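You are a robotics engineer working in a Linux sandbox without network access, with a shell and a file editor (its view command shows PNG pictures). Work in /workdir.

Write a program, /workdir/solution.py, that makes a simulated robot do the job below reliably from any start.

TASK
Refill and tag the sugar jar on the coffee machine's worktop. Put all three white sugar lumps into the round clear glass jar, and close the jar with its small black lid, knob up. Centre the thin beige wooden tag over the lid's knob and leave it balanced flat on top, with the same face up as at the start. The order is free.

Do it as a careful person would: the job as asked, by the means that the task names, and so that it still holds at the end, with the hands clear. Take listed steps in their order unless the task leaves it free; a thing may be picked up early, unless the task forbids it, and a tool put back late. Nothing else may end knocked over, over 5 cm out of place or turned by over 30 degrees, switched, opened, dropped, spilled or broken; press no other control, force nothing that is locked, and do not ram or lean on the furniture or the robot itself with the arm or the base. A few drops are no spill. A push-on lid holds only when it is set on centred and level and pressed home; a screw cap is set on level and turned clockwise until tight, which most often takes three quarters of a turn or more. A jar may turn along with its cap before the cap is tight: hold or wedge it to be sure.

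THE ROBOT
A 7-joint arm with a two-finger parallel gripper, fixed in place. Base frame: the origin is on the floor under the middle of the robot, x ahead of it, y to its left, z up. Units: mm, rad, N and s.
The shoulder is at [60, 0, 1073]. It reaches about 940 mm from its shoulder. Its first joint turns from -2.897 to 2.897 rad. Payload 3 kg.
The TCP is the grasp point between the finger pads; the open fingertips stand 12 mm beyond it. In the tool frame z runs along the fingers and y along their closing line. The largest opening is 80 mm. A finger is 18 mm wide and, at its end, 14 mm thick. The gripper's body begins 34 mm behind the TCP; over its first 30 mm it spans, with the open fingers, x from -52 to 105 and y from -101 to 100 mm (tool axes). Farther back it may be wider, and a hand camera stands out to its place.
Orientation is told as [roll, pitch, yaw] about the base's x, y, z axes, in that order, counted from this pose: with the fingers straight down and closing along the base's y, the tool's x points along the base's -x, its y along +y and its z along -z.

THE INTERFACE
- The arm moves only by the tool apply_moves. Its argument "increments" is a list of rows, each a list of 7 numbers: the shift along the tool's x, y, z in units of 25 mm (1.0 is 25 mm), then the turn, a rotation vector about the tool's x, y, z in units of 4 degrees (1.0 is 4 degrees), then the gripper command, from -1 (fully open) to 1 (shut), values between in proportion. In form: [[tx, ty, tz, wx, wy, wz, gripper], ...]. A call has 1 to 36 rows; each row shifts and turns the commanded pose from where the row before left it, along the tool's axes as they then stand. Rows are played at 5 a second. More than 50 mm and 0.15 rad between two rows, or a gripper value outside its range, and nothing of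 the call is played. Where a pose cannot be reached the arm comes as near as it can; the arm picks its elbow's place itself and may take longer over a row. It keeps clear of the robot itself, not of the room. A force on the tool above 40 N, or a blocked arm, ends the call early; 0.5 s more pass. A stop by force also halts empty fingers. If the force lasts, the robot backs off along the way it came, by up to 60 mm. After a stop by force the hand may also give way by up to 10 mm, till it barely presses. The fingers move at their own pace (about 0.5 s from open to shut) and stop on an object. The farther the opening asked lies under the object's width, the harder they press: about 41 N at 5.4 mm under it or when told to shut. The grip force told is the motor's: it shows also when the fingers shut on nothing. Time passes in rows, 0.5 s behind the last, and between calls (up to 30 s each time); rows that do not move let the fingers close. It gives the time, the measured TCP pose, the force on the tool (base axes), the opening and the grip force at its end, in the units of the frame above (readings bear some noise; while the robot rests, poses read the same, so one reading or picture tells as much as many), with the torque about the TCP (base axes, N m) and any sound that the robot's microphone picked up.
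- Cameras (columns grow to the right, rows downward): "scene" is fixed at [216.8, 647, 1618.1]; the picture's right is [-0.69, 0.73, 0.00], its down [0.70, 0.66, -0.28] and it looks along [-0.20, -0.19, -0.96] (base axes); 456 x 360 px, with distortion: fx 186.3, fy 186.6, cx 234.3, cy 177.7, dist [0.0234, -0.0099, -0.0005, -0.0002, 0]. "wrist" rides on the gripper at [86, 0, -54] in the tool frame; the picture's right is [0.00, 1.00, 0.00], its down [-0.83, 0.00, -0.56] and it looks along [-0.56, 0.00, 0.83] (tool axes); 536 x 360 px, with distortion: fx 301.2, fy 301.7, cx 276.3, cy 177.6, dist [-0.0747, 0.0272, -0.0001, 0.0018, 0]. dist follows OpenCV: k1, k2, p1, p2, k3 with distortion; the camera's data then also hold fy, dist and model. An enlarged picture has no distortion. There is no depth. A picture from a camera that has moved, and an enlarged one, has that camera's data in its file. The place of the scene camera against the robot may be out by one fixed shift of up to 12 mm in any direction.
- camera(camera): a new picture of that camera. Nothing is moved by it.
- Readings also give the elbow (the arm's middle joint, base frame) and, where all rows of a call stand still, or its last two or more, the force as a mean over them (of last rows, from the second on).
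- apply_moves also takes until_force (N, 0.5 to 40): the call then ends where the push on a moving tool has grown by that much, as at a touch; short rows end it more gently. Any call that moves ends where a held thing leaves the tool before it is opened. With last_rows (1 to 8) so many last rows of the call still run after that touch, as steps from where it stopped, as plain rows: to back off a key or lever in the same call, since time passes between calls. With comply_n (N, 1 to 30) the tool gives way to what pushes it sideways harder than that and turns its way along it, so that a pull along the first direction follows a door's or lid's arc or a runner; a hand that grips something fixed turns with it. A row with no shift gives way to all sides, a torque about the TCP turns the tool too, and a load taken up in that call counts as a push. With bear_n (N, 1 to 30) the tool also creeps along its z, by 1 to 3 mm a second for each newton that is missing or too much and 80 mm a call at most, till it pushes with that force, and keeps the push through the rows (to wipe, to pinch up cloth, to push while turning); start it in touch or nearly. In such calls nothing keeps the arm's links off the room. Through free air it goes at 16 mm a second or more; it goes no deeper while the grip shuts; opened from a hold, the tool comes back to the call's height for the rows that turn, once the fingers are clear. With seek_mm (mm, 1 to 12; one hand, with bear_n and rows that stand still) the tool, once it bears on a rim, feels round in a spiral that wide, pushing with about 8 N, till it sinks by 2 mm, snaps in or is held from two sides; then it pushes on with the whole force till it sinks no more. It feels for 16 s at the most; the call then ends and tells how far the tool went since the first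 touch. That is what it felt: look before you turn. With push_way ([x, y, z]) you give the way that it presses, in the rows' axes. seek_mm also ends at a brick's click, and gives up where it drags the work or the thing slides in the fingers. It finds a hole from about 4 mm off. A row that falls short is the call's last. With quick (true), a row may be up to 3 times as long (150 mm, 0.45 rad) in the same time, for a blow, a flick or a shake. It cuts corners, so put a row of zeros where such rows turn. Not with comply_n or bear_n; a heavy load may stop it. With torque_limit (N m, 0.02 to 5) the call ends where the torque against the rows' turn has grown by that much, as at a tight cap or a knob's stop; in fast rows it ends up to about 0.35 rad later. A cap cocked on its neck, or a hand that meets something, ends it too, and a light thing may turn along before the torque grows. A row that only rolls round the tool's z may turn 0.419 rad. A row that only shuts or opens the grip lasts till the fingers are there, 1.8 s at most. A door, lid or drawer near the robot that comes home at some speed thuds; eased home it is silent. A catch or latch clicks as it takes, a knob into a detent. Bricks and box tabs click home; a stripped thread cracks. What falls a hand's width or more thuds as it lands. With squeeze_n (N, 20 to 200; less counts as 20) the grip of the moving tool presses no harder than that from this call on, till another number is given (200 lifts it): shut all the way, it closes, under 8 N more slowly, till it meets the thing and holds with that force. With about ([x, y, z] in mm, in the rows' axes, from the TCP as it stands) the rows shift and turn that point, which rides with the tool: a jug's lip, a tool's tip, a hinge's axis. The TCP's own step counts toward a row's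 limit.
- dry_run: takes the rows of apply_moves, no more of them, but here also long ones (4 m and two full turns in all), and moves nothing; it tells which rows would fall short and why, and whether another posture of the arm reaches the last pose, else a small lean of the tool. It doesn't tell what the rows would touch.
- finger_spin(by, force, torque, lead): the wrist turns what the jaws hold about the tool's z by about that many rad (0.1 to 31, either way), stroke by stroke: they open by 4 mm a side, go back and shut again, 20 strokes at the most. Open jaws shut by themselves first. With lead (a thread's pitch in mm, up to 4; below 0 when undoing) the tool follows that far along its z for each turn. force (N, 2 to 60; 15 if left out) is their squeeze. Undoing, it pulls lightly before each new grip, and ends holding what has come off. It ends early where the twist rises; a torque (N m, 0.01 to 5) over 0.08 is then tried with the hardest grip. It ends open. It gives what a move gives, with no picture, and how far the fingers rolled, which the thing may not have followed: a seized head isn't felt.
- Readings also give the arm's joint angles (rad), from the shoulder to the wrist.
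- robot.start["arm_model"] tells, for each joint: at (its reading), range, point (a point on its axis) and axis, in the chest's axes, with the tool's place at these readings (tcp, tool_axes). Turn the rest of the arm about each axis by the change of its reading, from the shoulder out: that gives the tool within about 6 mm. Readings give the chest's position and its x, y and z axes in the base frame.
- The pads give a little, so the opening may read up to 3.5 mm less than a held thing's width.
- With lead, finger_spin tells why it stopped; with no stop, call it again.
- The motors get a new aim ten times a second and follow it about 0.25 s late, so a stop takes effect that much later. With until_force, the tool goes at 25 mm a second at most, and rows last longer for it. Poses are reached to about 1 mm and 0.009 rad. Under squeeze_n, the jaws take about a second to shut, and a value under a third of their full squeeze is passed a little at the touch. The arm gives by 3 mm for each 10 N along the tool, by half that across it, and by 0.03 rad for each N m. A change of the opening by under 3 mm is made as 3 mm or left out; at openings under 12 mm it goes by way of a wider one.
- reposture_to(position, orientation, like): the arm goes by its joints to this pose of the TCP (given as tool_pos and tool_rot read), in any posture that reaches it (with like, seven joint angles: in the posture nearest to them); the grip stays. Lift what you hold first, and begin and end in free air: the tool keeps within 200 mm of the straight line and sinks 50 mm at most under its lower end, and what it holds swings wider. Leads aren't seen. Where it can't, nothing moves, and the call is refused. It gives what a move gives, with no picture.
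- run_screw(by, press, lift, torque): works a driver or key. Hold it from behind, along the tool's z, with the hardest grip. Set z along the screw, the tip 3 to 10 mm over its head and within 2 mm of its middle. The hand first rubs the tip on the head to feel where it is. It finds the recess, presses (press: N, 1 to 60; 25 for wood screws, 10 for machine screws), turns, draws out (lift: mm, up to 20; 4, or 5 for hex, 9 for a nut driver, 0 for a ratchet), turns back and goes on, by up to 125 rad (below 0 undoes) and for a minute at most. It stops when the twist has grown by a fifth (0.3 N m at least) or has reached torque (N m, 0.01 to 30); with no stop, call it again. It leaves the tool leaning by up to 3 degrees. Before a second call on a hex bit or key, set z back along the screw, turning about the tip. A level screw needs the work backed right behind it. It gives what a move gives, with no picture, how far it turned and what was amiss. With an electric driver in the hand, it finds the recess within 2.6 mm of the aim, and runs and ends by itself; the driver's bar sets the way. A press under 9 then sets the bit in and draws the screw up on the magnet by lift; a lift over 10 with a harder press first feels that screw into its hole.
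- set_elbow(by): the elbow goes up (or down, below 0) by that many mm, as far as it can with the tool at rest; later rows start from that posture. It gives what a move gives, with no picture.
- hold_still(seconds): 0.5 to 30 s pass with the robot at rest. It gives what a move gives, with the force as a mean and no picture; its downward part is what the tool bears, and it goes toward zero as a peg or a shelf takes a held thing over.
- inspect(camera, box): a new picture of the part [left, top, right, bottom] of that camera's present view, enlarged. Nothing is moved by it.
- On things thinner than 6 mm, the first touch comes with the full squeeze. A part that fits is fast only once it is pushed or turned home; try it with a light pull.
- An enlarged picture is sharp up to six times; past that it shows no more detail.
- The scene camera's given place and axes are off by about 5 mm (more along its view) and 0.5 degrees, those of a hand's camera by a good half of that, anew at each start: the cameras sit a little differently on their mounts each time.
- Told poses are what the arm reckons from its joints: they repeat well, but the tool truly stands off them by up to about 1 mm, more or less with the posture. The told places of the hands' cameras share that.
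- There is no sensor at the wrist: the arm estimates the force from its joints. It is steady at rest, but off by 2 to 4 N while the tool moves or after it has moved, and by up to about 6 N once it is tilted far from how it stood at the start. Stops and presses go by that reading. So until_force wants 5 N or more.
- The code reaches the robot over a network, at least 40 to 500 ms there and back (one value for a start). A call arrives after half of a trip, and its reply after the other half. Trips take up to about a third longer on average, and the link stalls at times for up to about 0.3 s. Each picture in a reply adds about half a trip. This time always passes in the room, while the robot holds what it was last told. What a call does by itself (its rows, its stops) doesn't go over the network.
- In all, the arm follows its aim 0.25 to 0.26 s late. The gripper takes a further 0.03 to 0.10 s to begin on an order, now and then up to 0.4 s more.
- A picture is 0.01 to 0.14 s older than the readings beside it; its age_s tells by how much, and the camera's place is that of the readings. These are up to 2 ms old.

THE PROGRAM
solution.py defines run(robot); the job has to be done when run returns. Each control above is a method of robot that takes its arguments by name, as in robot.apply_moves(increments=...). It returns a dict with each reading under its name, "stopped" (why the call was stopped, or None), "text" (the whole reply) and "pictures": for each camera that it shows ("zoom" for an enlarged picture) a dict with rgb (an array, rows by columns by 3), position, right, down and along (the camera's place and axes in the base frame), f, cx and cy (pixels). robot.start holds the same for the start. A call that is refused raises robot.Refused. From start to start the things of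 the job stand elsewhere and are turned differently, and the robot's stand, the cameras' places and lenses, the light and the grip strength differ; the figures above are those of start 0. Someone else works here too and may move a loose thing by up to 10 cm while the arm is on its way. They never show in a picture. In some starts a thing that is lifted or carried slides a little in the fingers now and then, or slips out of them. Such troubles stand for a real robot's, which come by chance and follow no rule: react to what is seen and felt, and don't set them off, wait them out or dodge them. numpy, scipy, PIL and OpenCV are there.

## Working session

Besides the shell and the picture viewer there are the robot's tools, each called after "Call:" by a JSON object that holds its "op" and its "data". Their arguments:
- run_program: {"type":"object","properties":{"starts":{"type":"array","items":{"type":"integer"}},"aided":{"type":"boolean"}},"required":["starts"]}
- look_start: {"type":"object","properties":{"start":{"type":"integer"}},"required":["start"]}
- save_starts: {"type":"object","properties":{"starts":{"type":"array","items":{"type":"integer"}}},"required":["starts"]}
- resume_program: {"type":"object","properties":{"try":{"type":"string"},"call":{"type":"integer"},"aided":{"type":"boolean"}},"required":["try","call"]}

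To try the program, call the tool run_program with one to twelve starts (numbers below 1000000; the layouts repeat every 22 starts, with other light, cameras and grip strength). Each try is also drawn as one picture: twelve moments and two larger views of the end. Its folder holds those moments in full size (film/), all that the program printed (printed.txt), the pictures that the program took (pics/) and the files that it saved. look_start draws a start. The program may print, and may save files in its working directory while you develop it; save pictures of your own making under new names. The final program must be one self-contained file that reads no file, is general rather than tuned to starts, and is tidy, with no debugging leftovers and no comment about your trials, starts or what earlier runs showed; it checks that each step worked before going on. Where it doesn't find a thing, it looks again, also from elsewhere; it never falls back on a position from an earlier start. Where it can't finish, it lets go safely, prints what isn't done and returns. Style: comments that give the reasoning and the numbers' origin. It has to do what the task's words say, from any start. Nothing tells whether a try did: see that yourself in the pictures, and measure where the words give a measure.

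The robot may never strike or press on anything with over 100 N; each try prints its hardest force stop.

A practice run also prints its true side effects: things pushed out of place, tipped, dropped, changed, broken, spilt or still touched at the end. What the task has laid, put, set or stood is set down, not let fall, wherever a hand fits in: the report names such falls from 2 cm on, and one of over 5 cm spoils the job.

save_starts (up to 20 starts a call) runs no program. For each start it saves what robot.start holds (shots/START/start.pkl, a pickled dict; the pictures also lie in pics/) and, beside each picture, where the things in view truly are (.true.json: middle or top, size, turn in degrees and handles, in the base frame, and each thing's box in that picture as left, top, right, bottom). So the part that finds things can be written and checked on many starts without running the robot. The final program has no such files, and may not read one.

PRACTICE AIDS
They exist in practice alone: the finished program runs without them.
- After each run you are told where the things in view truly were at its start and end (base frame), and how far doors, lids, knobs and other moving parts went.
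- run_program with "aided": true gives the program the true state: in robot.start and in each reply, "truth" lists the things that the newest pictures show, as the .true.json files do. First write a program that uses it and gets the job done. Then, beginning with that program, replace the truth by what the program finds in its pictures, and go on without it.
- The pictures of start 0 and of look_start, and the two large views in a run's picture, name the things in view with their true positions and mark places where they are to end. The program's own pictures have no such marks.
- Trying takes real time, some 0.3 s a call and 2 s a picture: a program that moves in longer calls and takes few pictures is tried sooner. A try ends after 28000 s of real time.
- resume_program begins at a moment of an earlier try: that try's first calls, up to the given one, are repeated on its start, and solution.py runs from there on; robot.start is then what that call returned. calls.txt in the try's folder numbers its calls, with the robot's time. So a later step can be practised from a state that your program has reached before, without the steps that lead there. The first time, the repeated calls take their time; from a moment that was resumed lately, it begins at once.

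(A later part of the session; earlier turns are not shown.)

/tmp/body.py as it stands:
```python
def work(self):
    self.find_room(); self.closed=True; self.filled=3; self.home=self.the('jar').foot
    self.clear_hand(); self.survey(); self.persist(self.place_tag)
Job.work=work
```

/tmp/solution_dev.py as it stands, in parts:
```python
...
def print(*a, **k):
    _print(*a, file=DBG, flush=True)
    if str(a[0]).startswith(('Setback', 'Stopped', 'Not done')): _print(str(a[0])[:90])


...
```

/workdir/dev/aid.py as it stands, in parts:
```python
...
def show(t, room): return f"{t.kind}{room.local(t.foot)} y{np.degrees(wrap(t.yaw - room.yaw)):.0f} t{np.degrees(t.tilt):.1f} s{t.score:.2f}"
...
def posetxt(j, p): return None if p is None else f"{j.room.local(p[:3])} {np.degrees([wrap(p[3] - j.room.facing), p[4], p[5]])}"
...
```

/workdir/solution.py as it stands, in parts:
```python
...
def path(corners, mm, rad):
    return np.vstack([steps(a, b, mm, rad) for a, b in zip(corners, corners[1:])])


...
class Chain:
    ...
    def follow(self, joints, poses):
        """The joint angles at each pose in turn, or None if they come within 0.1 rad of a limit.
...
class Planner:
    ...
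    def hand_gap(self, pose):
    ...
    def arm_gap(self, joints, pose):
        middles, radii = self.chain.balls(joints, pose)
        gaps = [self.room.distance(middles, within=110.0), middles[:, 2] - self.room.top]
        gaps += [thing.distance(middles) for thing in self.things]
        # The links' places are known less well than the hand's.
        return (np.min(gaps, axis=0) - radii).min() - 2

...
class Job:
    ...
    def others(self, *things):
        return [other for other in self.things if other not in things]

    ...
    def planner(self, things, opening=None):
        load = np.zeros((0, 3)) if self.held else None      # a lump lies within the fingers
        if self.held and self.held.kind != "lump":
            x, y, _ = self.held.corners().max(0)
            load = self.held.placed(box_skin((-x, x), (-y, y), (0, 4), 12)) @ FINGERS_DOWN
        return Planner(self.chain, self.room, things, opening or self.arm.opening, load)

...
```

```bash
cd /workdir && cat runs/050_start173/printed.txt; ls runs/050_start173; sed -n 255,375p runs/050_start173/calls.txt | cut -c1-200
```

```text
Setback: the arm stopped in row 6: the held thing left the tool; the commanded pose is now the measured one.
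Setback: the tag is no longer where it was.
Setback: the hand's way is no longer clear.
Setback: the arm stopped in row 20: the held thing left the tool; the commanded pose is now the measured one.
Setback: the tag isn't to be seen.
Setback: the hand finds no room at the tag.
Setback: the tag isn't to be seen.
Setback: the tag isn't to be seen.
Setback: the tag isn't to be seen.
Setback: the tag isn't to be seen.
Setback: the tag isn't to be seen.
Setback: the tag isn't to be seen.
Not done: the tag isn't on the knob.
calls.txt
film
film.png
pics
printed.txt
solution.py
255 454.0 s camera
256 457.4 s apply_moves
257 458.5 s hold_still
258 459.3 s apply_moves
259 460.4 s hold_still
260 463.3 s apply_moves
261 464.9 s apply_moves
262 470.9 s apply_moves
263 473.5 s apply_moves
264 474.8 s apply_moves
265 475.9 s hold_still
266 476.1 s camera
267 481.6 s apply_moves
268 482.7 s hold_still
269 483.6 s apply_moves
270 484.7 s hold_still
271 485.8 s hold_still
272 486.0 s camera
273 487.1 s apply_moves
274 488.3 s hold_still
275 489.1 s apply_moves
276 490.2 s hold_still
277 491.9 s apply_moves
278 493.0 s hold_still
279 493.9 s apply_moves
280 495.0 s hold_still
281 498.7 s apply_moves
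282 500.9 s apply_moves
283 502.3 s apply_moves
284 507.9 s apply_moves
285 515.9 s apply_moves
286 517.4 s apply_moves
287 518.5 s hold_still
288 518.6 s camera
289 520.1 s hold_still
290 526.5 s apply_moves
291 527.6 s hold_still
292 527.8 s camera
293 533.4 s apply_moves
294 534.6 s hold_still
295 535.4 s apply_moves
296 536.6 s hold_still
297 542.5 s apply_moves
298 544.3 s apply_moves
299 548.8 s apply_moves
300 548.9 s dry_run
301 551.8 s apply_moves
302 552.9 s hold_still
303 553.0 s camera
304 553.3 s dry_run
305 555.7 s apply_moves
306 556.9 s hold_still
307 557.0 s camera
308 557.2 s dry_run
309 560.9 s apply_moves
310 562.0 s hold_still
311 562.1 s camera
312 568.4 s apply_moves
313 571.0 s apply_moves
314 572.1 s hold_still
315 572.3 s camera
316 577.7 s apply_moves
317 578.8 s hold_still
318 579.7 s apply_moves
319 580.8 s hold_still
320 581.9 s hold_still
321 582.1 s camera
322 583.3 s apply_moves
323 584.4 s hold_still
324 585.2 s apply_moves
325 586.4 s hold_still
326 588.0 s apply_moves
327 589.1 s hold_still
328 590.0 s apply_moves
329 591.1 s hold_still
330 594.6 s apply_moves
331 597.1 s apply_moves
332 598.5 s apply_moves
333 603.4 s apply_moves
334 604.6 s hold_still
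335 604.7 s camera
336 607.8 s apply_moves
337 609.0 s hold_still
338 609.8 s apply_moves
339 610.9 s hold_still
340 614.0 s apply_moves
341 615.6 s apply_moves
342 621.7 s apply_moves
343 623.8 s apply_moves
344 625.0 s apply_moves
345 626.2 s hold_still
346 626.4 s camera
347 631.9 s apply_moves
348 633.0 s hold_still
349 633.9 s apply_moves
350 635.0 s hold_still
351 636.1 s hold_still
352 636.3 s camera
353 637.5 s apply_moves
354 638.6 s hold_still
355 639.5 s apply_moves
356 640.6 s hold_still
357 642.2 s apply_moves
358 643.4 s hold_still
359 644.4 s apply_moves
360 645.5 s hold_still
361 648.6 s apply_moves
362 651.0 s apply_moves
363 652.5 s apply_moves
364 665.7 s apply_moves
365 666.9 s hold_still
366 667.0 s dry_run
367 671.7 s apply_moves
368 672.8 s hold_still
369 673.1 s camera
370 673.3 s dry_run
371 675.7 s apply_moves
372 676.9 s hold_still
373 677.0 s camera
374 677.3 s dry_run
375 680.9 s apply_moves
```

View /workdir/runs/050_start173/film.png

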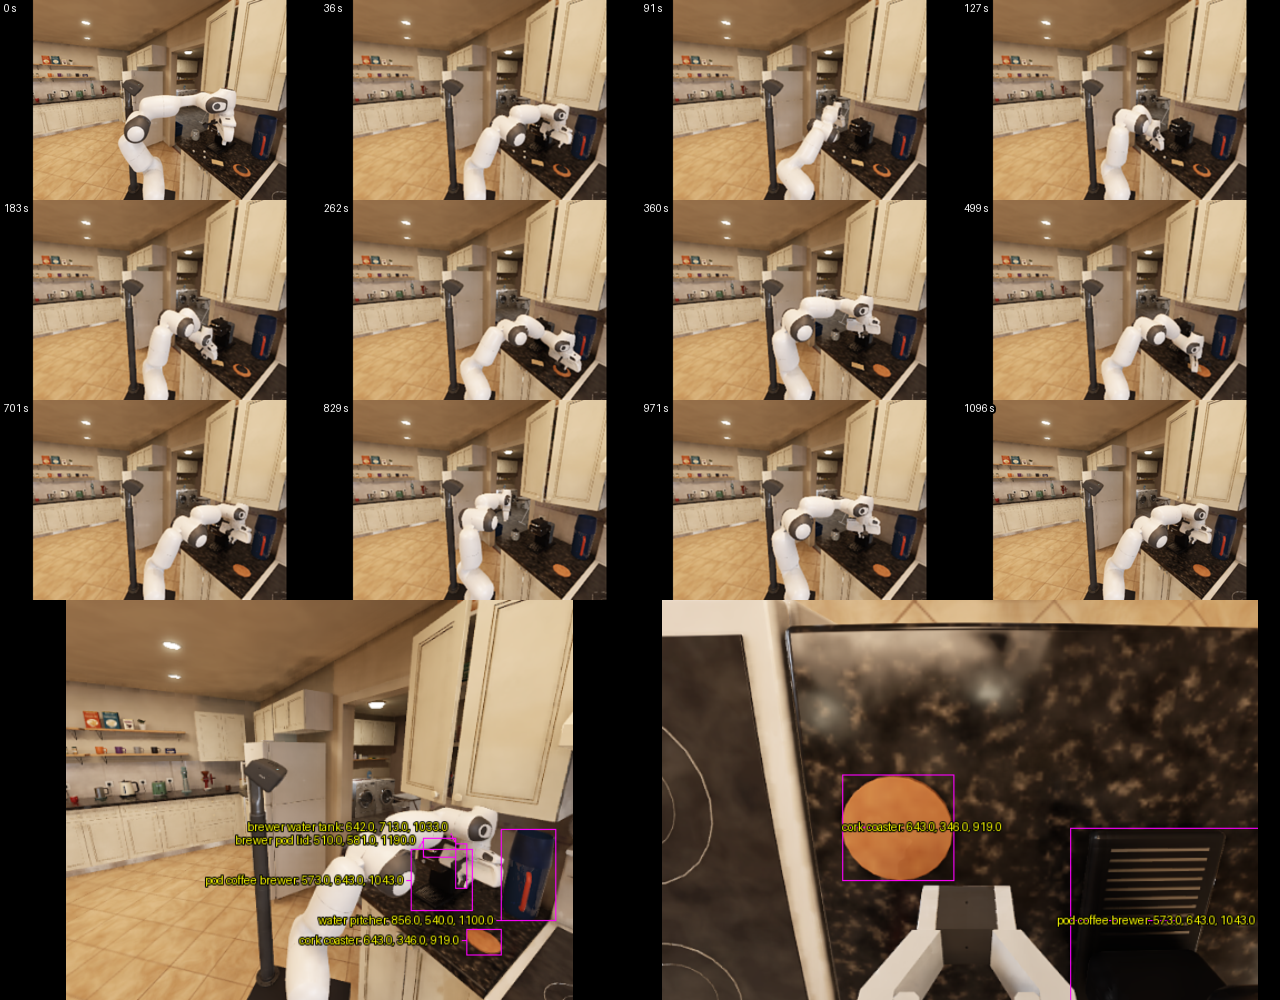

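```bash
cd /workdir && cat mk.sh; ls dev; cat dev/low.py; sed -n 1,200p src/b_geom.py
```

```text
#!/bin/bash
cd /workdir; if [ "$1" = final ]; then cat src/*.py > solution.py; else cat src/*.py dev/aid.py > solution.py; fi; python3 -m py_compile solution.py
aid.py
base.py
cal1.py
callof.py
cam.py
camoff.py
corr004.npy
crop.py
edge.py
ex1.py
ex2.py
ex3.py
ex4.py
exp_lean.py
exp_perch.py
exp_push.py
feas.py
grain.py
gripexp.py
handview.py
kin.py
lib.py
links.py
low.py
mc.py
mkresume.py
mode_lid.py
mont.py
pads.py
pads2.py
room.py
room2.py
sheet.py
show.sh
sim.py
t1.py
t10.py
t11.py
t12.py
t13.py
t14.py
t15.py
t16.py
t17.py
t18.py
t19.py
t2.py
t20.py
t21.py
t22.py
t23.py
t24.py
t25.py
t26.py
t27.py
t28.py
t29.py
t3.py
t30.py
t31.py
t32.py
t33.py
t34.py
t35.py
t36.py
t37.py
t38.py
t39.py
t4.py
t40.py
t41.py
t42.py
t45.py
t46.py
t47.py
t48.py
t49.py
t5.py
t50.py
t51.py
t6.py
t7.py
t74.py
t8.py
t9.py
import sys; L=[int(x) for x in sys.argv[1:]]; sys.argv=sys.argv[:1]
exec(open('dev/sim.py').read().split("if __name__")[0])
cl=Job.carry_low; ap=Job.approach; OUT=[]
def carry_low(self):
    a=self.arm.pose; sw=self.arm.sweep; n=[0]
    def sweep(c,mm): n[0]=len(c); sw(c,mm)
    self.arm.sweep=sweep; t=time.time(); cl(self); self.arm.sweep=sw; b=self.arm.pose
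    OUT.append(f"| {self.held.kind} {self.room.local(a[:3]).round().astype(int)}->{self.room.local(b[:3])[:2].round().astype(int)} c{n[0]} turn {b[3]-a[3]:.1f}")
def approach(self,plan):
    if plan and self.held and self.held.kind!='lump' and plan[0][-1][2]>1020:
        c=[self.arm.pose,*plan[0]]; OUT.append(f"high rows {len(path(c,15,.11))+2*len(plan[0])}")
    return ap(self,plan)
Job.carry_low=carry_low; Job.approach=approach
for s in L:
    OUT.clear(); t=time.time(); ok,j=dry(s); print(s,ok,' '.join(OUT),f'{time.time()-t:.0f}s',flush=True)
# ---------------------------------------------------------------------------------- geometry

def turn(vector):
    return cv2.Rodrigues(np.asarray(vector, float))[0]


def turn_vector(matrix):
    skew = np.array([matrix[2, 1] - matrix[1, 2], matrix[0, 2] - matrix[2, 0],
                     matrix[1, 0] - matrix[0, 1]]) / 2
    sine = np.linalg.norm(skew)
    return skew if sine < 1e-9 else skew / sine * np.arctan2(sine, (np.trace(matrix) - 1) / 2)


FINGERS_DOWN = np.diag([-1.0, 1.0, -1.0])


def axes_of(pose):
    """The tool's axes, as columns."""
    return turn(UP * pose[3]) @ FINGERS_DOWN @ turn([0, pose[4], 0]) @ turn([pose[5], 0, 0])


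def pose_of(reading):
    roll, pitch, yaw = reading["tool_rot"]
    # FINGERS_DOWN flips x, so the roll changes its sign on the way into the tool's axes.
    return np.array([*reading["tool_pos"], yaw, pitch, -roll])


def wrap(angle, period=2 * np.pi):
    return (angle + period / 2) % period - period / 2


def shifted(pose, shift):
    return pose + np.r_[shift, 0, 0, 0]


def backed(pose, mm):
    """The pose drawn back along the fingers."""
    return shifted(pose, -axes_of(pose)[:, 2] * mm)


def steps(start, end, mm, rad):
    """Poses from start (left out) to end, at most mm and rad apart."""
    change = end - start
    count = max(np.linalg.norm(change[:3]) / mm, np.abs(change[3:]).sum() / rad, 1)
    return np.linspace(start, end, int(np.ceil(count)) + 1)[1:]


def path(corners, mm, rad):
    return np.vstack([steps(a, b, mm, rad) for a, b in zip(corners, corners[1:])])


def circle(radius, height, count=48):
    angle = np.arange(count) * 2 * np.pi / count
    return np.column_stack([radius * np.cos(angle), radius * np.sin(angle), np.full(count, height)])


def box_distance(points, box):
    """Signed distance to the box with these ranges along the axes."""
    x, y, z = (np.abs(points[..., i] - (low + high) / 2) - (high - low) / 2
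               for i, (low, high) in enumerate(box))
    return (np.sqrt(np.maximum(x, 0) ** 2 + np.maximum(y, 0) ** 2 + np.maximum(z, 0) ** 2)
            + np.minimum(np.maximum(np.maximum(x, y), z), 0))


def box_skin(x, y, z, spacing):
    """Points on the surface of the box with these ranges."""
    lines = [np.linspace(a, b, int(np.ceil(abs(b - a) / spacing)) + 1) for a, b in (x, y, z)]
    grid = np.stack(np.meshgrid(*lines, indexing="ij"), -1)
    skin = np.ones(grid.shape[:3], bool)
    skin[1:-1, 1:-1, 1:-1] = False
    return grid[skin]


class Thing:
    """A loose thing: the middle of its underside, and its axes."""

    def __init__(self, kind, foot, axes=np.eye(3), size=None):
        self.kind = kind
        self.foot = np.array(foot, float)
        self.axes = axes
        self.size = {"lump": LUMP, "tag": TAG}.get(kind) if size is None else size
        self.score = 0.0    # the share of its outline that the pictures confirm
        self.close = False  # whether it was measured from close by

    @property
    def yaw(self):
        return np.arctan2(self.axes[1, 0], self.axes[0, 0])

    @property
    def tilt(self):
        return np.arccos(min(self.axes[2, 2], 1))

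    def placed(self, points):
        return points @ self.axes.T + self.foot

    def changed(self, shift, rotation=(0, 0, 0)):
        return Thing(self.kind, self.foot + shift, turn(rotation) @ self.axes, self.size)

    def carried(self, old, new):
        """The thing after the hand that holds it has gone from one pose to another."""
        rotation = axes_of(new) @ axes_of(old).T
        return Thing(self.kind, new[:3] + rotation @ (self.foot - old[:3]), rotation @ self.axes,
                     self.size)

    def apart(self, other):
        return np.linalg.norm((self.foot - other.foot)[:2])

    def corners(self):
        """The corners of its convex outline in its own axes; of the lid, those of the disc."""
        if self.kind == "lid":
            return np.vstack([circle(LID_R, h, 36) for h in DISC_H])
        if self.kind == "coaster":
            return np.vstack([circle(COASTER_R, h, 36) for h in (0, COASTER_H)])
        if self.kind == "jar":
            return np.vstack([circle(JAR_R - 8, 0), circle(JAR_R, 25), circle(JAR_R, 70),
                              circle(LID_R, JAR_H)])
        return np.array(list(itertools.product((-0.5, 0.5), (-0.5, 0.5), (0, 1)))) * self.size

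    def distance(self, points):
        """Signed distance of the points from the thing."""
        local = (points - self.foot) @ self.axes
        if self.size is not None:
            return box_distance(local, self.size[:, None] * [(-0.5, 0.5), (-0.5, 0.5), (0, 1)])
        radius, height = np.hypot(local[..., 0], local[..., 1]), local[..., 2]

        def drum(r, top):
            side, end = radius - r, np.abs(height - top / 2) - top / 2
            return (np.hypot(np.maximum(side, 0), np.maximum(end, 0))
                    + np.minimum(np.maximum(side, end), 0))

        if self.kind == "coaster":
            return drum(COASTER_R, COASTER_H)
        if self.kind == "lid":
            return np.minimum(drum(LID_R, 15), drum(KNOB_R, LID_H))
        # The jar's shoulder slopes in by 30 degrees from 70 mm up.
        return np.maximum(drum(JAR_R, JAR_H), 0.866 * (radius - JAR_R) + 0.5 * (height - 72))


class Room:
    """The fixed furniture, as measured from the middle of the drip tray's front edge:
    u runs to the right, v toward the wall and h up from the worktop."""

    WORKTOP = ((-290, 345), (-190, 430))
    TRAY = ((-68, 68), (-2, 320), (0, 23))
    BREWER = [((-62, 62), (138, 320), (0, 257)),        # column and tank
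              ((-67, 67), (6, 250), (175, 257)),        # head, with the brew button
              ((-14, 14), (38, 78), (150, 175)),        # spout
              ((66, 88), (84, 116), (188, 220)),        # cup size dial
              ((-50, 50), (-10, 150), (257, 292))]      # pod lid and its handle
    AROUND = [((-290, 360), (100, 430), (468, 1400)),   # wall cupboard
              ((-180, 240), (74, 100), (468, 1400)),    # its doors, which stand ajar
              ((-80, 140), (48, 74), (468, 1400)),
              ((-28, 102), (4, 48), (498, 542)),        # their knobs
              ((195, 325), (235, 365), (0, 372)),       # water pitcher
              ((275, 320), (180, 240), (55, 245)),      # its handle
              ((345, 1100), (-270, 430), (-915, 14)),   # range
              ((345, 1100), (-80, 430), (640, 1400)),   # its hood
              ((-420, 1100), (400, 600), (-915, 1400))]  # wall and door frame
    ALL = [TRAY] + BREWER + AROUND

    def __init__(self, origin, yaw):
        self.origin = np.array(origin, float)
        self.yaw = yaw
        self.axes = turn(UP * yaw)

    @property
    def top(self):
        return self.origin[2]

    @property
    def facing(self):
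        """The tool's yaw at which the hand camera looks toward the wall."""
        return self.yaw + np.pi / 2

    def at(self, u, v, h):
        return self.origin + self.axes @ [u, v, h]

    def local(self, points):
        return (points - self.origin) @ self.axes

    def inset(self, points):
        """How far inside the worktop's edges the points lie."""
        local = self.local(points)
        (left, right), (front, back) = self.WORKTOP
        u, v = local[..., 0], local[..., 1]
        return np.minimum(np.minimum(u - left, right - u), np.minimum(v - front, back - v))

    def distance(self, points, boxes=ALL, within=np.inf):
        """How far the points are from the nearest of the boxes, up to the given distance."""
        local = self.local(points)
        flat, boxes = local.reshape(-1, 3), np.array(boxes, float)
        near = ((boxes[..., 0] < flat.max(0) + within) & (boxes[..., 1] > flat.min(0) - within))
        gaps = [box_distance(local, box) for box in boxes[near.all(1)]]
        return np.min(gaps + [np.full(local.shape[:-1], within)], axis=0)
```

```bash
cd /workdir && cat dev/mkresume.py; echo ----; cat dev/sim.py; echo ----; cat dev/aid.py | head -80; ls runs/050_start173/pics | sed -n 1,400p | tr '\n' ' ' | cut -c1-3000
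```

```text
# usage: mkresume.py RUN START LOOK body.py  -> solution.py that rebuilds the Job's knowledge of that moment
import sys,pickle,numpy as np,glob
run,start,k,body=sys.argv[1:5]
S=pickle.load(open(f'shots/{start}/start.pkl','rb')); l=pickle.load(open(f'runs/{run}/log.pkl','rb'))[int(k)]
L=lambda x: None if x is None else np.asarray(x).tolist()
src=''.join(open(f).read() for f in sorted(glob.glob('src/*.py')))+open('dev/aid.py').read()
src+=f'''
_chain=Chain.__init__
Chain.__init__=lambda s,st: _chain(s,{ {k:S[k] for k in ('arm_model','chest position')}!r})
def find_room(self):
    self.room=Room({L(l['room'][0])},{float(l['room'][1])}); self.mount=np.array({L(l['mount'])})
    self.things=[Thing(k,f,np.array(a),None if s is None else np.array(s)) for k,f,a,s in {[(t[0],L(t[1]),L(t[2]),L(t[3])) for t in l['things']]}]
    self.arm.rest(); self.arm.asked=self.arm.opening
Job.find_room=find_room
_init=Job.__init__
def init(self,robot):
    robot.start=robot.hold_still(seconds=0.5); _init(self,robot)
Job.__init__=init
'''+open(body).read()
open('solution.py','w').write(src)
----
# kinematic dry run of the whole job with true places instead of pictures
exec(open('dev/lib.py').read())
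class R: pass
def dry(s,move=None,verbose=False):
    room,T=world(s); r=R(); r.start=start(s); j=Job(r); j.room=room; arm=j.arm; log=[]
    j.home=[t for t in T if t.kind=='jar'][0].foot.copy()
    if move: move(room,T)
    W=list(T); j.things=list(T)
    def jump(corners):
        tr=j.chain.follow(arm.joints,path([arm.pose,*corners],20,.15))
        if tr is None: raise Trouble('SIM joints')
        p=corners[-1]
        arm.reading=dict(arm.reading,**{'joint angles':tr[-1],'tool_pos':p[:3],'tool_rot':[-p[5],p[4],wrap(p[3])]})
    arm.sweep=lambda c,mm=0: jump(c); arm.rest=lambda: None; arm.can_sweep=lambda c: True; j.look=lambda: None
    def feel(p,force=7,mm=2):
        if force in (10,6): p=shifted(p,UP*8)
        if force==7 and j.held and j.held.kind!='lump': p=backed(p,10) if sys._getframe(1).f_code.co_name=='lay' else p
        if force==7 and not j.held and arm.opening>50 and arm.opening<75 and sys._getframe(1).f_code.co_name=='take': p=shifted(p,UP*4)
        if force==15 and mm==3:
            log.append(f'PUSH {room.local(j.the("jar").foot)[:2].round()}')
        jump([arm.near(p)]); return force in (10,6)
    arm.feel=feel; arm.touch=lambda p,force=7: touch(p,force); j.hides_jar=lambda v: False
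    def touch(p,force):
        who=sys._getframe(2).f_code.co_name
        jump([arm.near(shifted(p,UP*10) if who=="set_on_jar" else backed(p,10) if who=='lay' else shifted(p,UP*4))]); return True
    def grip(o,**k):
        arm.asked=o; arm.reading=dict(arm.reading,gripper_width=o if o else {30:15,80:15,36:17,62:47,72:47,56:47}[round(arm.opening)])
    arm.grip=grip
    j.past_load=lambda v: v; j.take_stock=lambda v: None; j.confirm=lambda t,v: (setattr(t,'score',1),t)[1]; j.mind_jar=lambda v: None; j.measure_jar=lambda v: True; j.check_jar=lambda v: None; j.measure_held=lambda v: None
    ap=j.approach
    def approach(pl):
        w=ap(pl); p=w.poses[-1]; sl=len(w.poses)>3 and w.opening!=75
        log.append(f"{'>' if j.held else {30:'L',80:'RAKE',36:'lid',62:'tag',75:'push',72:'TAG',56:'deep'}[w.opening]}{'/'*int(sl)}{np.degrees([wrap(p[3]-room.facing),p[4],p[5]]).round().astype(int).tolist()}".replace(' ','').replace(',0]',']')); return w
    def reposture(like):
        q=j.chain.follow(np.array(like),[arm.pose]); log.append('RE' if q else 'REFAIL')
        if q: arm.reading=dict(arm.reading,**{'joint angles':q[0]})
    arm.reposture=reposture
    j.approach=approach
    pd=j.put_down
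    def put_down():
        h=j.held; g=arm.grip; log.append('draw')
        def gr(o,**k): g(o)
        arm.grip=gr
        try: pd()
        finally: arm.grip=g
    j.put_down=put_down
    t0=time.time(); n=len(j.look_round(LOOKOUTS)); ok=True
    try: j.fill_jar(); j.put_jar_back(); j.close_jar(); getattr(move,'late',lambda *a:0)(room,j); j.place_tag(); log.append('end h %.0f'%room.local(arm.pose[:3])[2])
    except Trouble as e: log.append('FAIL '+str(e)); ok=False
    if verbose or not ok: print(s,n,' '.join(log),f'{time.time()-t0:.0f}s',flush=True)
    return ok,j
if __name__=='__main__':
    for s in [int(x) for x in sys.argv[1:]] or range(22): dry(s,verbose=True)
----


# ======================= development logging (not part of the final program)
import pickle, time, traceback
np.set_printoptions(precision=1, suppress=True, linewidth=200)
LOG = []
KIND = {'sugar lump': 'lump', 'sugar lump jar': 'jar', 'wooden jar tag': 'tag', 'sugar jar lid': 'lid'}
STATE = {}
DBG = open('dbg.txt', 'w')
_print = print
def print(*a, **k):
    _print(*a, file=DBG, flush=True)
    if str(a[0]).startswith(('Setback', 'Stopped', 'Not done')): _print(str(a[0])[:90])


class Spy:
    def __init__(s, r): s.r = r; s.start = r.start; s.Refused = r.Refused; s.truth = None; s.n = 0
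    def __getattr__(s, name):
        def call(**kw):
            out = getattr(s.r, name)(**kw); s.n += 1
            if name in ('camera', 'inspect'): s.truth = out.get('truth'); s.pic = list(out['pictures'].values())[0]
            elif out.get('stopped') or 'heard' in out['text']:
                print(f'  [{s.n}] stop:', str(out.get('stopped'))[:70], out['tool_pos'], 'w', out['gripper_width'], [l for l in out['text'].split('\n') if 'heard' in l])
            return out
        return call


def show(t, room): return f"{t.kind}{room.local(t.foot)} y{np.degrees(wrap(t.yaw - room.yaw)):.0f} t{np.degrees(t.tilt):.1f} s{t.score:.2f}"
def true_things(T):
    T = T['things'] if isinstance(T, dict) else T
    return [(KIND[t['name']], np.array([*t['centre'][:2], t['foot_top_z'][0]]), t['yaw'], t['tilt']) for t in T or [] if t['name'] in KIND]
def err(job, t):
    c = [x for x in true_things(job.robot.truth) if x[0] == t.kind]
    if not c: return ''
    x = min(c, key=lambda x: np.linalg.norm(x[1] - t.foot))
    return f" err{t.foot - x[1]} truetilt {x[3]}"


_look = Job.look
def look(self, box=None):
    v = _look(self, box)
    import inspect as I
    who = '/'.join(f.function for f in I.stack()[1:6] if f.function not in ('wrapped', 'work', 'run', '_run'))
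    LOG.append(dict(tag=who, pic=v.picture, rd={k: x for k, x in self.arm.reading.items() if k != 'pictures'}, truth=self.robot.truth, mount=self.mount,
                    room=self.room and (self.room.origin.copy(), self.room.yaw), call=self.robot.n, closed=self.closed,
                    things=[(t.kind, t.foot, t.axes, t.size) for t in self.things], held=self.held and (self.held.kind, self.held.foot, self.held.axes, self.held.size)))
    for k, p, yaw, tilt in true_things(self.robot.truth):
        old = STATE.setdefault(k, [])
        if not any(np.linalg.norm(p - o) < 2.5 for o in old):
            if old and not (self.held and self.held.kind == k and np.linalg.norm(p - v.pose[:3]) < 60) and (k != 'lump' or len(old) >= 3):
                print(f'  TRUTH new place: {k} {self.room.local(p)} tilt {tilt} (look {len(LOG) - 1})')
            old.append(p)
        if self.held and self.held.kind == k and np.linalg.norm(p - v.pose[:3]) < 60:
            print(f'  TRUTH in hand: {k} {(p - v.pose[:3]) @ axes_of(v.pose)} tilt {tilt} w {self.arm.opening} (look {len(LOG) - 1})')
    return v
Job.look = look


def spy(name, after):
    f = getattr(Job, name)
    def wrapped(self, *a, **k):
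        out = f(self, *a, **k)
        print(f'[{self.robot.n}|{len(LOG) - 1}|{self.arm.reading["time_s"]:.0f}s] {name}:', after(self, out, *a))
        return out
    setattr(Job, name, wrapped)


def posetxt(j, p): return None if p is None else f"{j.room.local(p[:3])} {np.degrees([wrap(p[3] - j.room.facing), p[4], p[5]])}"
spy('take_stock', lambda j, o, *a: '; '.join(show(t, j.room) for t in j.things))
spy('find_room', lambda j, o: f"{j.room.origin} {np.degrees(j.room.yaw):.2f} mount {j.mount[:3]} {np.degrees(j.mount[3:]).round(2).tolist()}")
spy('confirm', lambda j, o, *a: show(o, j.room) + err(j, o))
spy('approach', lambda j, o, *a: posetxt(j, o.poses[-1]) + f' open {o.opening} q3 {j.arm.joints[2]:.2f}')
spy('take', lambda j, o, t, p: f"{t.kind} w {j.arm.opening}")
spy('measure_jar', lambda j, o, *a: f"{o} " + show(j.jar_things()[-1], j.room) + err(j, j.jar_things()[-1]))
spy('seek_jar', lambda j, o, *a: show(j.jar_things()[-1], j.room) + err(j, j.jar_things()[-1]))
spy('measure_held', lambda j, o, v: f"{j.held.foot @ FINGERS_DOWN} tilt {np.degrees(j.held.tilt):.1f} s{j.held.score:.2f}" + err(j, j.held.carried(ZERO, v.pose)))
spy('slide_jar', lambda j, o, *a: '')
_rep = Arm.reposture
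def reposture(self, like):
    p = self.pose; _rep(self, like); print('reposture', np.round(like, 2).tolist(), self.joints.tolist(), self.pose - p, self.reading.get('stopped'))
000_scene.json 000_scene.png 000_wrist.json 000_wrist.png 004_wrist.json 004_wrist.png 009_wrist.json 009_wrist.png 014_wrist.json 014_wrist.png 019_wrist.json 019_wrist.png 024_wrist.json 024_wrist.png 029_wrist.json 029_wrist.png 034_wrist.json 034_wrist.png 039_wrist.json 039_wrist.png 046_wrist.json 046_wrist.png 060_wrist.json 060_wrist.png 067_wrist.json 067_wrist.png 078_wrist.json 078_wrist.png 085_wrist.json 085_wrist.png 097_wrist.json 097_wrist.png 102_wrist.json 102_wrist.png 112_wrist.json 112_wrist.png 119_wrist.json 119_wrist.png 131_wrist.json 131_wrist.png 137_wrist.json 137_wrist.png 147_wrist.json 147_wrist.png 151_wrist.json 151_wrist.png 155_wrist.json 155_wrist.png 160_wrist.json 160_wrist.png 165_wrist.json 165_wrist.png 172_wrist.json 172_wrist.png 186_wrist.json 186_wrist.png 192_wrist.json 192_wrist.png 199_wrist.json 199_wrist.png 204_wrist.json 204_wrist.png 215_wrist.json 215_wrist.png 234_wrist.json 234_wrist.png 239_wrist.json 239_wrist.png 243_wrist.json 243_wrist.png 248_wrist.json 248_wrist.png 254_wrist.json 254_wrist.png 261_wrist.json 261_wrist.png 265_wrist.json 265_wrist.png 269_wrist.json 269_wrist.png 274_wrist.json 274_wrist.png 280_wrist.json 280_wrist.png 295_wrist.json 295_wrist.png 307_wrist.json 307_wrist.png 313_wrist.json 313_wrist.png 330_wrist.json 330_wrist.png 335_wrist.json 335_wrist.png 346_wrist.json 346_wrist.png 351_wrist.json 351_wrist.png 355_wrist.json 355_wrist.png 359_wrist.json 359_wrist.png 365_wrist.json 365_wrist.png 380_wrist.json 380_wrist.png 392_wrist.json 392_wrist.png 398_wrist.json 398_wrist.png 416_wrist.json 416_wrist.png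 420_wrist.json 420_wrist.png 424_wrist.json 424_wrist.png 428_wrist.json 428_wrist.png 432_wrist.json 432_wrist.png 437_wrist.json 437_wrist.png 442_wrist.json 442_wrist.png 446_wrist.json 446_wrist.png 450_wrist.json 450_wrist.png 455_wrist.json 455_wrist.png 461_wrist.json 461_wrist.png 465_wrist.json 465_wrist.png 469_wrist.json 469_wrist.png 473_wrist.json 473_wrist.png 477_wrist.json 477_wrist.png 482_wrist.json 482_wrist.png 487_wrist.json 487_wrist.png 491_wrist.json 491_wrist.png 495_wrist.json 495_wrist.png 500_wrist.json 500_wrist.png 504_wrist.json 504_wrist.png 508_wrist.json 508_wrist.png 513_wrist.json 513_wrist.png 517_wrist.json 517_wrist.png 522_wrist.json 522_wrist.png 526_wrist.json 526_wrist.png 530_wrist.json 530_wrist.png 534_wrist.json 534_wrist.png 539_wrist.json 539_wrist.png 543_wrist.json 543_wrist.png 548_wrist.json 548_wrist.png 552_wrist.json 552_wrist.png 556_wrist.json 556_wrist.png 560_wrist.json 560_wrist.png 565_wrist.json 565_wrist.png 570_wrist.json 570_wrist.png 574_wrist.json 574_wrist.png 578_wrist.json 578_wrist.png 582_wrist.json 582_wrist.png 586_wrist.json 586_wrist.png 591_wrist.json 591_wrist.png 595_wrist.json 595_wrist.png 600_wrist.json 600_wrist.png 604_wrist.json 604_wrist.png 608_wrist.json 608_wrist.png 612_wrist.json 612_wrist.png 617_wrist.json 617_wrist.png 621_wrist.json 621_wrist.png 625_wrist.jso
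```

```bash
cd /workdir && cat > /tmp/diag.py <<'E'
def run(robot):
    s = robot.start
    for k in ("time_s","tool_pos","tool_rot","gripper_width","joint angles","text"):
        print(k, s.get(k))
    r = robot.hold_still(seconds=0.5)
    print(r["text"])
    r = robot.camera(camera="wrist")
    r = robot.camera(camera="scene")
E
cp /tmp/diag.py solution.py
```

```text
(no output)
```

Call:
{"op": "resume_program", "data": {"try": "050_start173", "call": 364}}

```text
start 173: the program ran to its end; ended at 667 s after 3 calls; force stops 0; side effects: wooden jar tag tipped; wooden jar tag on the floor; picture: runs/051_start173/film.png
truly, at the start (base frame, mm): sugar lump middle [389.0, 421.0, 921.0], turned -136.0 degrees; sugar lump jar middle [322.0, 708.0, 962.0], turned -93.0 degrees; sugar lump middle [396.0, 496.0, 921.0], turned -33.0 degrees; sugar jar lid middle [643.0, 346.0, 941.0], turned -45.0 degrees; wooden jar tag middle [485.0, 389.0, 917.0], turned -7.0 degrees; brewer pod lid middle [510.0, 581.0, 1190.0], turned to -0.0 degrees (shut 0.0, open 85.0)
truly, at the end (base frame, mm): sugar lump jar middle [322.0, 708.0, 962.0], turned -93.0 degrees; sugar lump middle [323.0, 708.0, 927.0], turned -43.0 degrees; sugar lump middle [319.0, 710.0, 939.0], turned -45.0 degrees; sugar jar lid middle [322.0, 709.0, 1022.0], turned -51.0 degrees; cork coaster middle [643.0, 346.0, 919.0], turned -45.0 degrees; brewer pod lid middle [510.0, 581.0, 1190.0], turned to -0.0 degrees (shut 0.0, open 85.0); pod coffee brewer middle [573.0, 643.0, 1043.0], turned -45.0 degrees; water pitcher middle [856.0, 540.0, 1100.0], turned -25.0 degrees
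truly, parts that move: brewer pod lid turns from 0 (shut) to 85 (open) degrees: -0 at the start, -0 to -0 on the way, -0 at the end; coffee corner cupboard left door turns from 0 (shut) to 100 (open) degrees: 0 at the start, 0 to 0 on the way, 0 at the end; range front left knob turns from 0 (shut) to 270 (open) degrees: 0 at the start, 0 to 0 on the way, 0 at the end; coffee corner cupboard right door turns from 0 (shut) to 100 (open) degrees: 0 at the start, 0 to 0 on the way, 0 at the end
time_s 665.7
tool_pos [503.4, 301.4, 1063.2]
tool_rot [0.002, 0.0, 2.696]
gripper_width 19.1
joint angles [0.583, -0.024, 0.016, 2.119, 0.0, 1.049, -2.1]
text time_s: 665.7
tool_pos: [503.4, 301.4, 1063.2]
tool_rot: [0.002, 0.0, 2.696]
ft_force: [-0.6, 0.7, -0.9]
ft_torque: [-0.02, -0.14, 0.04]
gripper_width: 19.1
gripper_force: 0.0
joint angles: [0.583, -0.024, 0.016, 2.119, 0.0, 1.049, -2.1]
elbow: [122.0, 42.0, 1391.0]
joints allow a turn about the tool's z of: [4.014, -1.396]
chest position: [-0.0, 0.0, 1073.0]
chest axes: [[1.0, 0.0, 0.0], [0.0, 1.0, 0.0], [0.0, 0.0, 1.0]]
heard: thud
stopped in row 20: the held thing left the tool; the commanded pose is now the measured one
time_s: 666.9
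tool_pos: [503.4, 301.3, 1063.1]
tool_rot: [0.003, 0.0, 2.696]
ft_force: [-0.5, 0.7, -0.9]
mean force: [-0.59, 0.63, -0.97]
ft_torque: [0.0, -0.16, 0.04]
gripper_width: 0.0
gripper_force: 19.4
joint angles: [0.583, -0.024, 0.014, 2.119, -0.002, 1.051, -2.098]
elbow: [122.0, 42.0, 1391.0]
chest position: [-0.0, 0.0, 1073.0]
chest axes: [[1.0, 0.0, 0.0], [0.0, 1.0, 0.0], [0.0, 0.0, 1.0]]
heard: thud
```

Call:
{"op": "resume_program", "data": {"try": "050_start173", "call": 363}}

```text
start 173: the program ran to its end; ended at 654 s after 3 calls; force stops 0; side effects: wooden jar tag is still touched; picture: runs/052_start173/film.png
truly, at the start (base frame, mm): sugar lump middle [389.0, 421.0, 921.0], turned -136.0 degrees; sugar lump jar middle [322.0, 708.0, 962.0], turned -93.0 degrees; sugar lump middle [396.0, 496.0, 921.0], turned -33.0 degrees; sugar jar lid middle [643.0, 346.0, 941.0], turned -45.0 degrees; wooden jar tag middle [485.0, 389.0, 917.0], turned -7.0 degrees; brewer pod lid middle [510.0, 581.0, 1190.0], turned to -0.0 degrees (shut 0.0, open 85.0)
truly, at the end (base frame, mm): wooden jar tag middle [599.0, 363.0, 955.0], turned -21.0 degrees; cork coaster middle [643.0, 346.0, 919.0], turned -45.0 degrees; brewer cup size dial middle [585.0, 546.0, 1119.0], turned to 0.0 degrees (shut 0.0, open 90.0); pod coffee brewer middle [573.0, 643.0, 1043.0], turned -45.0 degrees; brewer pod lid middle [510.0, 581.0, 1190.0], turned to -0.0 degrees (shut 0.0, open 85.0); water pitcher middle [856.0, 540.0, 1100.0], turned -25.0 degrees; brewer water tank middle [642.0, 713.0, 1033.0], turned -45.0 degrees
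truly, parts that move: brewer pod lid turns from 0 (shut) to 85 (open) degrees: -0 at the start, -0 to -0 on the way, -0 at the end; coffee corner cupboard left door turns from 0 (shut) to 100 (open) degrees: 0 at the start, 0 to 0 on the way, 0 at the end; range front left knob turns from 0 (shut) to 270 (open) degrees: 0 at the start, 0 to 0 on the way, 0 at the end; coffee corner cupboard right door turns from 0 (shut) to 100 (open) degrees: 0 at the start, 0 to 0 on the way, 0 at the end; brewer cup size dial turns from 0 (shut) to 90 (open) degrees: 0 at the start, 0 to 0 on the way, 0 at the end
time_s 652.5
tool_pos [586.1, 367.2, 957.0]
tool_rot [0.002, 0.004, 2.782]
gripper_width 47.2
joint angles [0.62, 0.4, -0.009, 1.826, 0.0, 0.918, -2.173]
text time_s: 652.5
tool_pos: [586.1, 367.2, 957.0]
tool_rot: [0.002, 0.004, 2.782]
ft_force: [-0.8, 1.2, -1.4]
mean force: [-0.89, 1.09, -1.19]
ft_torque: [-0.17, -0.04, 0.11]
gripper_width: 47.2
gripper_force: 19.4
joint angles: [0.62, 0.4, -0.009, 1.826, 0.0, 0.918, -2.173]
elbow: [222.0, 114.8, 1332.0]
joints allow a turn about the tool's z of: [4.712, -1.571]
chest position: [-0.0, 0.0, 1073.0]
chest axes: [[1.0, 0.0, 0.0], [0.0, 1.0, 0.0], [0.0, 0.0, 1.0]]
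time_s: 653.6
tool_pos: [586.0, 367.2, 956.9]
tool_rot: [0.002, 0.004, 2.782]
ft_force: [-0.8, 1.2, -1.4]
mean force: [-0.76, 1.22, -1.39]
ft_torque: [-0.16, -0.03, 0.12]
gripper_width: 47.2
gripper_force: 19.9
joint angles: [0.62, 0.4, -0.009, 1.826, 0.0, 0.918, -2.173]
elbow: [222.0, 114.8, 1332.0]
chest position: [-0.0, 0.0, 1073.0]
chest axes: [[1.0, 0.0, 0.0], [0.0, 1.0, 0.0], [0.0, 0.0, 1.0]]
```

Call:
{"op": "resume_program", "data": {"try": "050_start173", "call": 288}}

```text
start 173: the program ran to its end; ended at 520 s after 3 calls; force stops 0; side effects: wooden jar tag is still touched; picture: runs/053_start173/film.png
truly, at the start (base frame, mm): sugar lump middle [389.0, 421.0, 921.0], turned -136.0 degrees; sugar lump jar middle [322.0, 708.0, 962.0], turned -93.0 degrees; sugar lump middle [396.0, 496.0, 921.0], turned -33.0 degrees; sugar jar lid middle [643.0, 346.0, 941.0], turned -45.0 degrees; wooden jar tag middle [485.0, 389.0, 917.0], turned -7.0 degrees; brewer pod lid middle [510.0, 581.0, 1190.0], turned to -0.0 degrees (shut 0.0, open 85.0)
truly, at the end (base frame, mm): sugar lump jar middle [322.0, 708.0, 962.0], turned -93.0 degrees; sugar jar lid middle [322.0, 709.0, 1022.0], turned -51.0 degrees; wooden jar tag middle [321.0, 709.0, 1068.0], turned -135.0 degrees; pod coffee brewer middle [573.0, 643.0, 1043.0], turned -45.0 degrees; brewer pod lid middle [510.0, 581.0, 1190.0], turned to -0.0 degrees (shut 0.0, open 85.0); brewer cup size dial middle [585.0, 546.0, 1119.0], turned to 0.0 degrees (shut 0.0, open 90.0); brewer water tank middle [642.0, 713.0, 1033.0], turned -45.0 degrees; pod coffee brewer cord middle [627.0, 903.0, 951.0]
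truly, parts that move: brewer pod lid turns from 0 (shut) to 85 (open) degrees: -0 at the start, -0 to -0 on the way, -0 at the end; coffee corner cupboard left door turns from 0 (shut) to 100 (open) degrees: 0 at the start, 0 to 0 on the way, 0 at the end; range front left knob turns from 0 (shut) to 270 (open) degrees: 0 at the start, 0 to 0 on the way, 0 at the end; coffee corner cupboard right door turns from 0 (shut) to 100 (open) degrees: 0 at the start, 0 to 0 on the way, 0 at the end; brewer cup size dial turns from 0 (shut) to 90 (open) degrees: 0 at the start, 0 to 0 on the way, 0 at the end
time_s 518.6
tool_pos [331.0, 719.0, 1072.0]
tool_rot [-0.004, -0.003, 0.784]
gripper_width 47.2
joint angles [1.206, 0.848, 0.01, 0.784, -0.012, 1.508, 0.431]
text taken
time_s: 520.0
tool_pos: [331.0, 719.0, 1071.9]
tool_rot: [-0.004, -0.003, 0.784]
ft_force: [-1.3, -0.5, -0.3]
mean force: [-1.28, -0.51, -0.31]
ft_torque: [0.13, -0.15, 0.08]
gripper_width: 47.2
gripper_force: 19.2
joint angles: [1.206, 0.848, 0.01, 0.784, -0.012, 1.508, 0.431]
elbow: [163.0, 272.9, 1220.0]
chest position: [-0.0, 0.0, 1073.0]
chest axes: [[1.0, 0.0, 0.0], [0.0, 1.0, 0.0], [0.0, 0.0, 1.0]]
```

```bash
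cd /workdir && sed -n 80,140p dev/aid.py; ./mk.sh; cat >> solution.py <<'E'

_fc = Job.first_clear
def first_clear(self, choices, aims):
    try: return _fc(self, choices, aims)
    except Trouble:
        pl = self.planner(self.others(*aims))
        for c in choices:
            poses = path([self.arm.pose, *map(self.arm.near, c)], 15, .1)
            tr = self.chain.follow(self.arm.joints, poses)
            print('FC', [posetxt(self, p) for p in c], 'hand', [round(pl.hand_gap(p), 1) for p in poses], 'arm', tr and [round(pl.arm_gap(q, p), 1) for q, p in zip(tr, poses)], [show(t, self.room) for t in pl.things])
        raise
Job.first_clear = first_clear
E
```

```text
    p = self.pose; _rep(self, like); print('reposture', np.round(like, 2).tolist(), self.joints.tolist(), self.pose - p, self.reading.get('stopped'))
Arm.reposture = reposture
spy('put_down', lambda j, o, *a: '')
_match = match_held
def match_held(lid, view):
    f = _match(lid, view); print('   match', (f.foot - lid.foot) @ axes_of(view.pose), f'{np.degrees(turn_vector(f.axes @ lid.axes.T) @ axes_of(view.pose))} {f.score:.2f}'); return f
spy('set_on_jar', lambda j, o, *a: f"{o:.1f}")
def show_truth(robot): return ''
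_run = run
def run(robot):
    try: _run(Spy(robot))
    except Exception: print(traceback.format_exc()); _print('EXCEPTION')
    finally: pickle.dump(LOG, open('log.pkl', 'wb')); print('cpu', time.process_time()); print('END', show_truth(robot))
```

Call:
{"op": "run_program", "data": {"starts": [173]}}

```text
start 173: the program ran to its end; ended at 494 s after 278 calls; force stops 0; side effects: none; picture: runs/054_start173/film.png
truly, at the start (base frame, mm): sugar lump middle [389.0, 421.0, 921.0], turned -136.0 degrees; sugar lump jar middle [322.0, 708.0, 962.0], turned -93.0 degrees; sugar lump middle [396.0, 496.0, 921.0], turned -33.0 degrees; sugar jar lid middle [643.0, 346.0, 941.0], turned -45.0 degrees; wooden jar tag middle [485.0, 389.0, 917.0], turned -7.0 degrees; brewer pod lid middle [510.0, 581.0, 1190.0], turned to -0.0 degrees (shut 0.0, open 85.0)
truly, at the end (base frame, mm): sugar lump middle [319.0, 706.0, 941.0], turned -44.0 degrees; sugar lump jar middle [322.0, 708.0, 962.0], turned -92.0 degrees; sugar lump middle [319.0, 708.0, 927.0], turned -47.0 degrees; sugar lump middle [334.0, 692.0, 929.0], turned -13.0 degrees; sugar jar lid middle [322.0, 708.0, 1022.0], turned -45.0 degrees; wooden jar tag middle [322.0, 708.0, 1042.0], turned -135.0 degrees; brew button middle [453.0, 552.0, 1114.0], slid to -0.0 (shut 0.0, open 3.0); brewer pod lid middle [510.0, 581.0, 1190.0], turned to -0.0 degrees (shut 0.0, open 85.0); brewer cup size dial middle [585.0, 546.0, 1119.0], turned to 0.0 degrees (shut 0.0, open 90.0); pod coffee brewer middle [573.0, 643.0, 1043.0], turned -45.0 degrees
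truly, parts that move: brewer pod lid turns from 0 (shut) to 85 (open) degrees: -0 at the start, -0 to -0 on the way, -0 at the end; brewer cup size dial turns from 0 (shut) to 90 (open) degrees: 0 at the start, 0 to 0 on the way, 0 at the end; brew button slides from 0 (shut) to 3 (open) mm: -0 at the start, -0 to -0 on the way, -0 at the end; coffee corner cupboard left door turns from 0 (shut) to 100 (open) degrees: 0 at the start, 0 to 0 on the way, 0 at the end; range front left knob turns from 0 (shut) to 270 (open) degrees: 0 at the start, 0 to 0 on the way, 0 at the end; coffee corner cupboard right door turns from 0 (shut) to 100 (open) degrees: 0 at the start, 0 to 0 on the way, 0 at the end
Setback: the arm stopped in row 8: the held thing left the tool; the commanded pose is now
```

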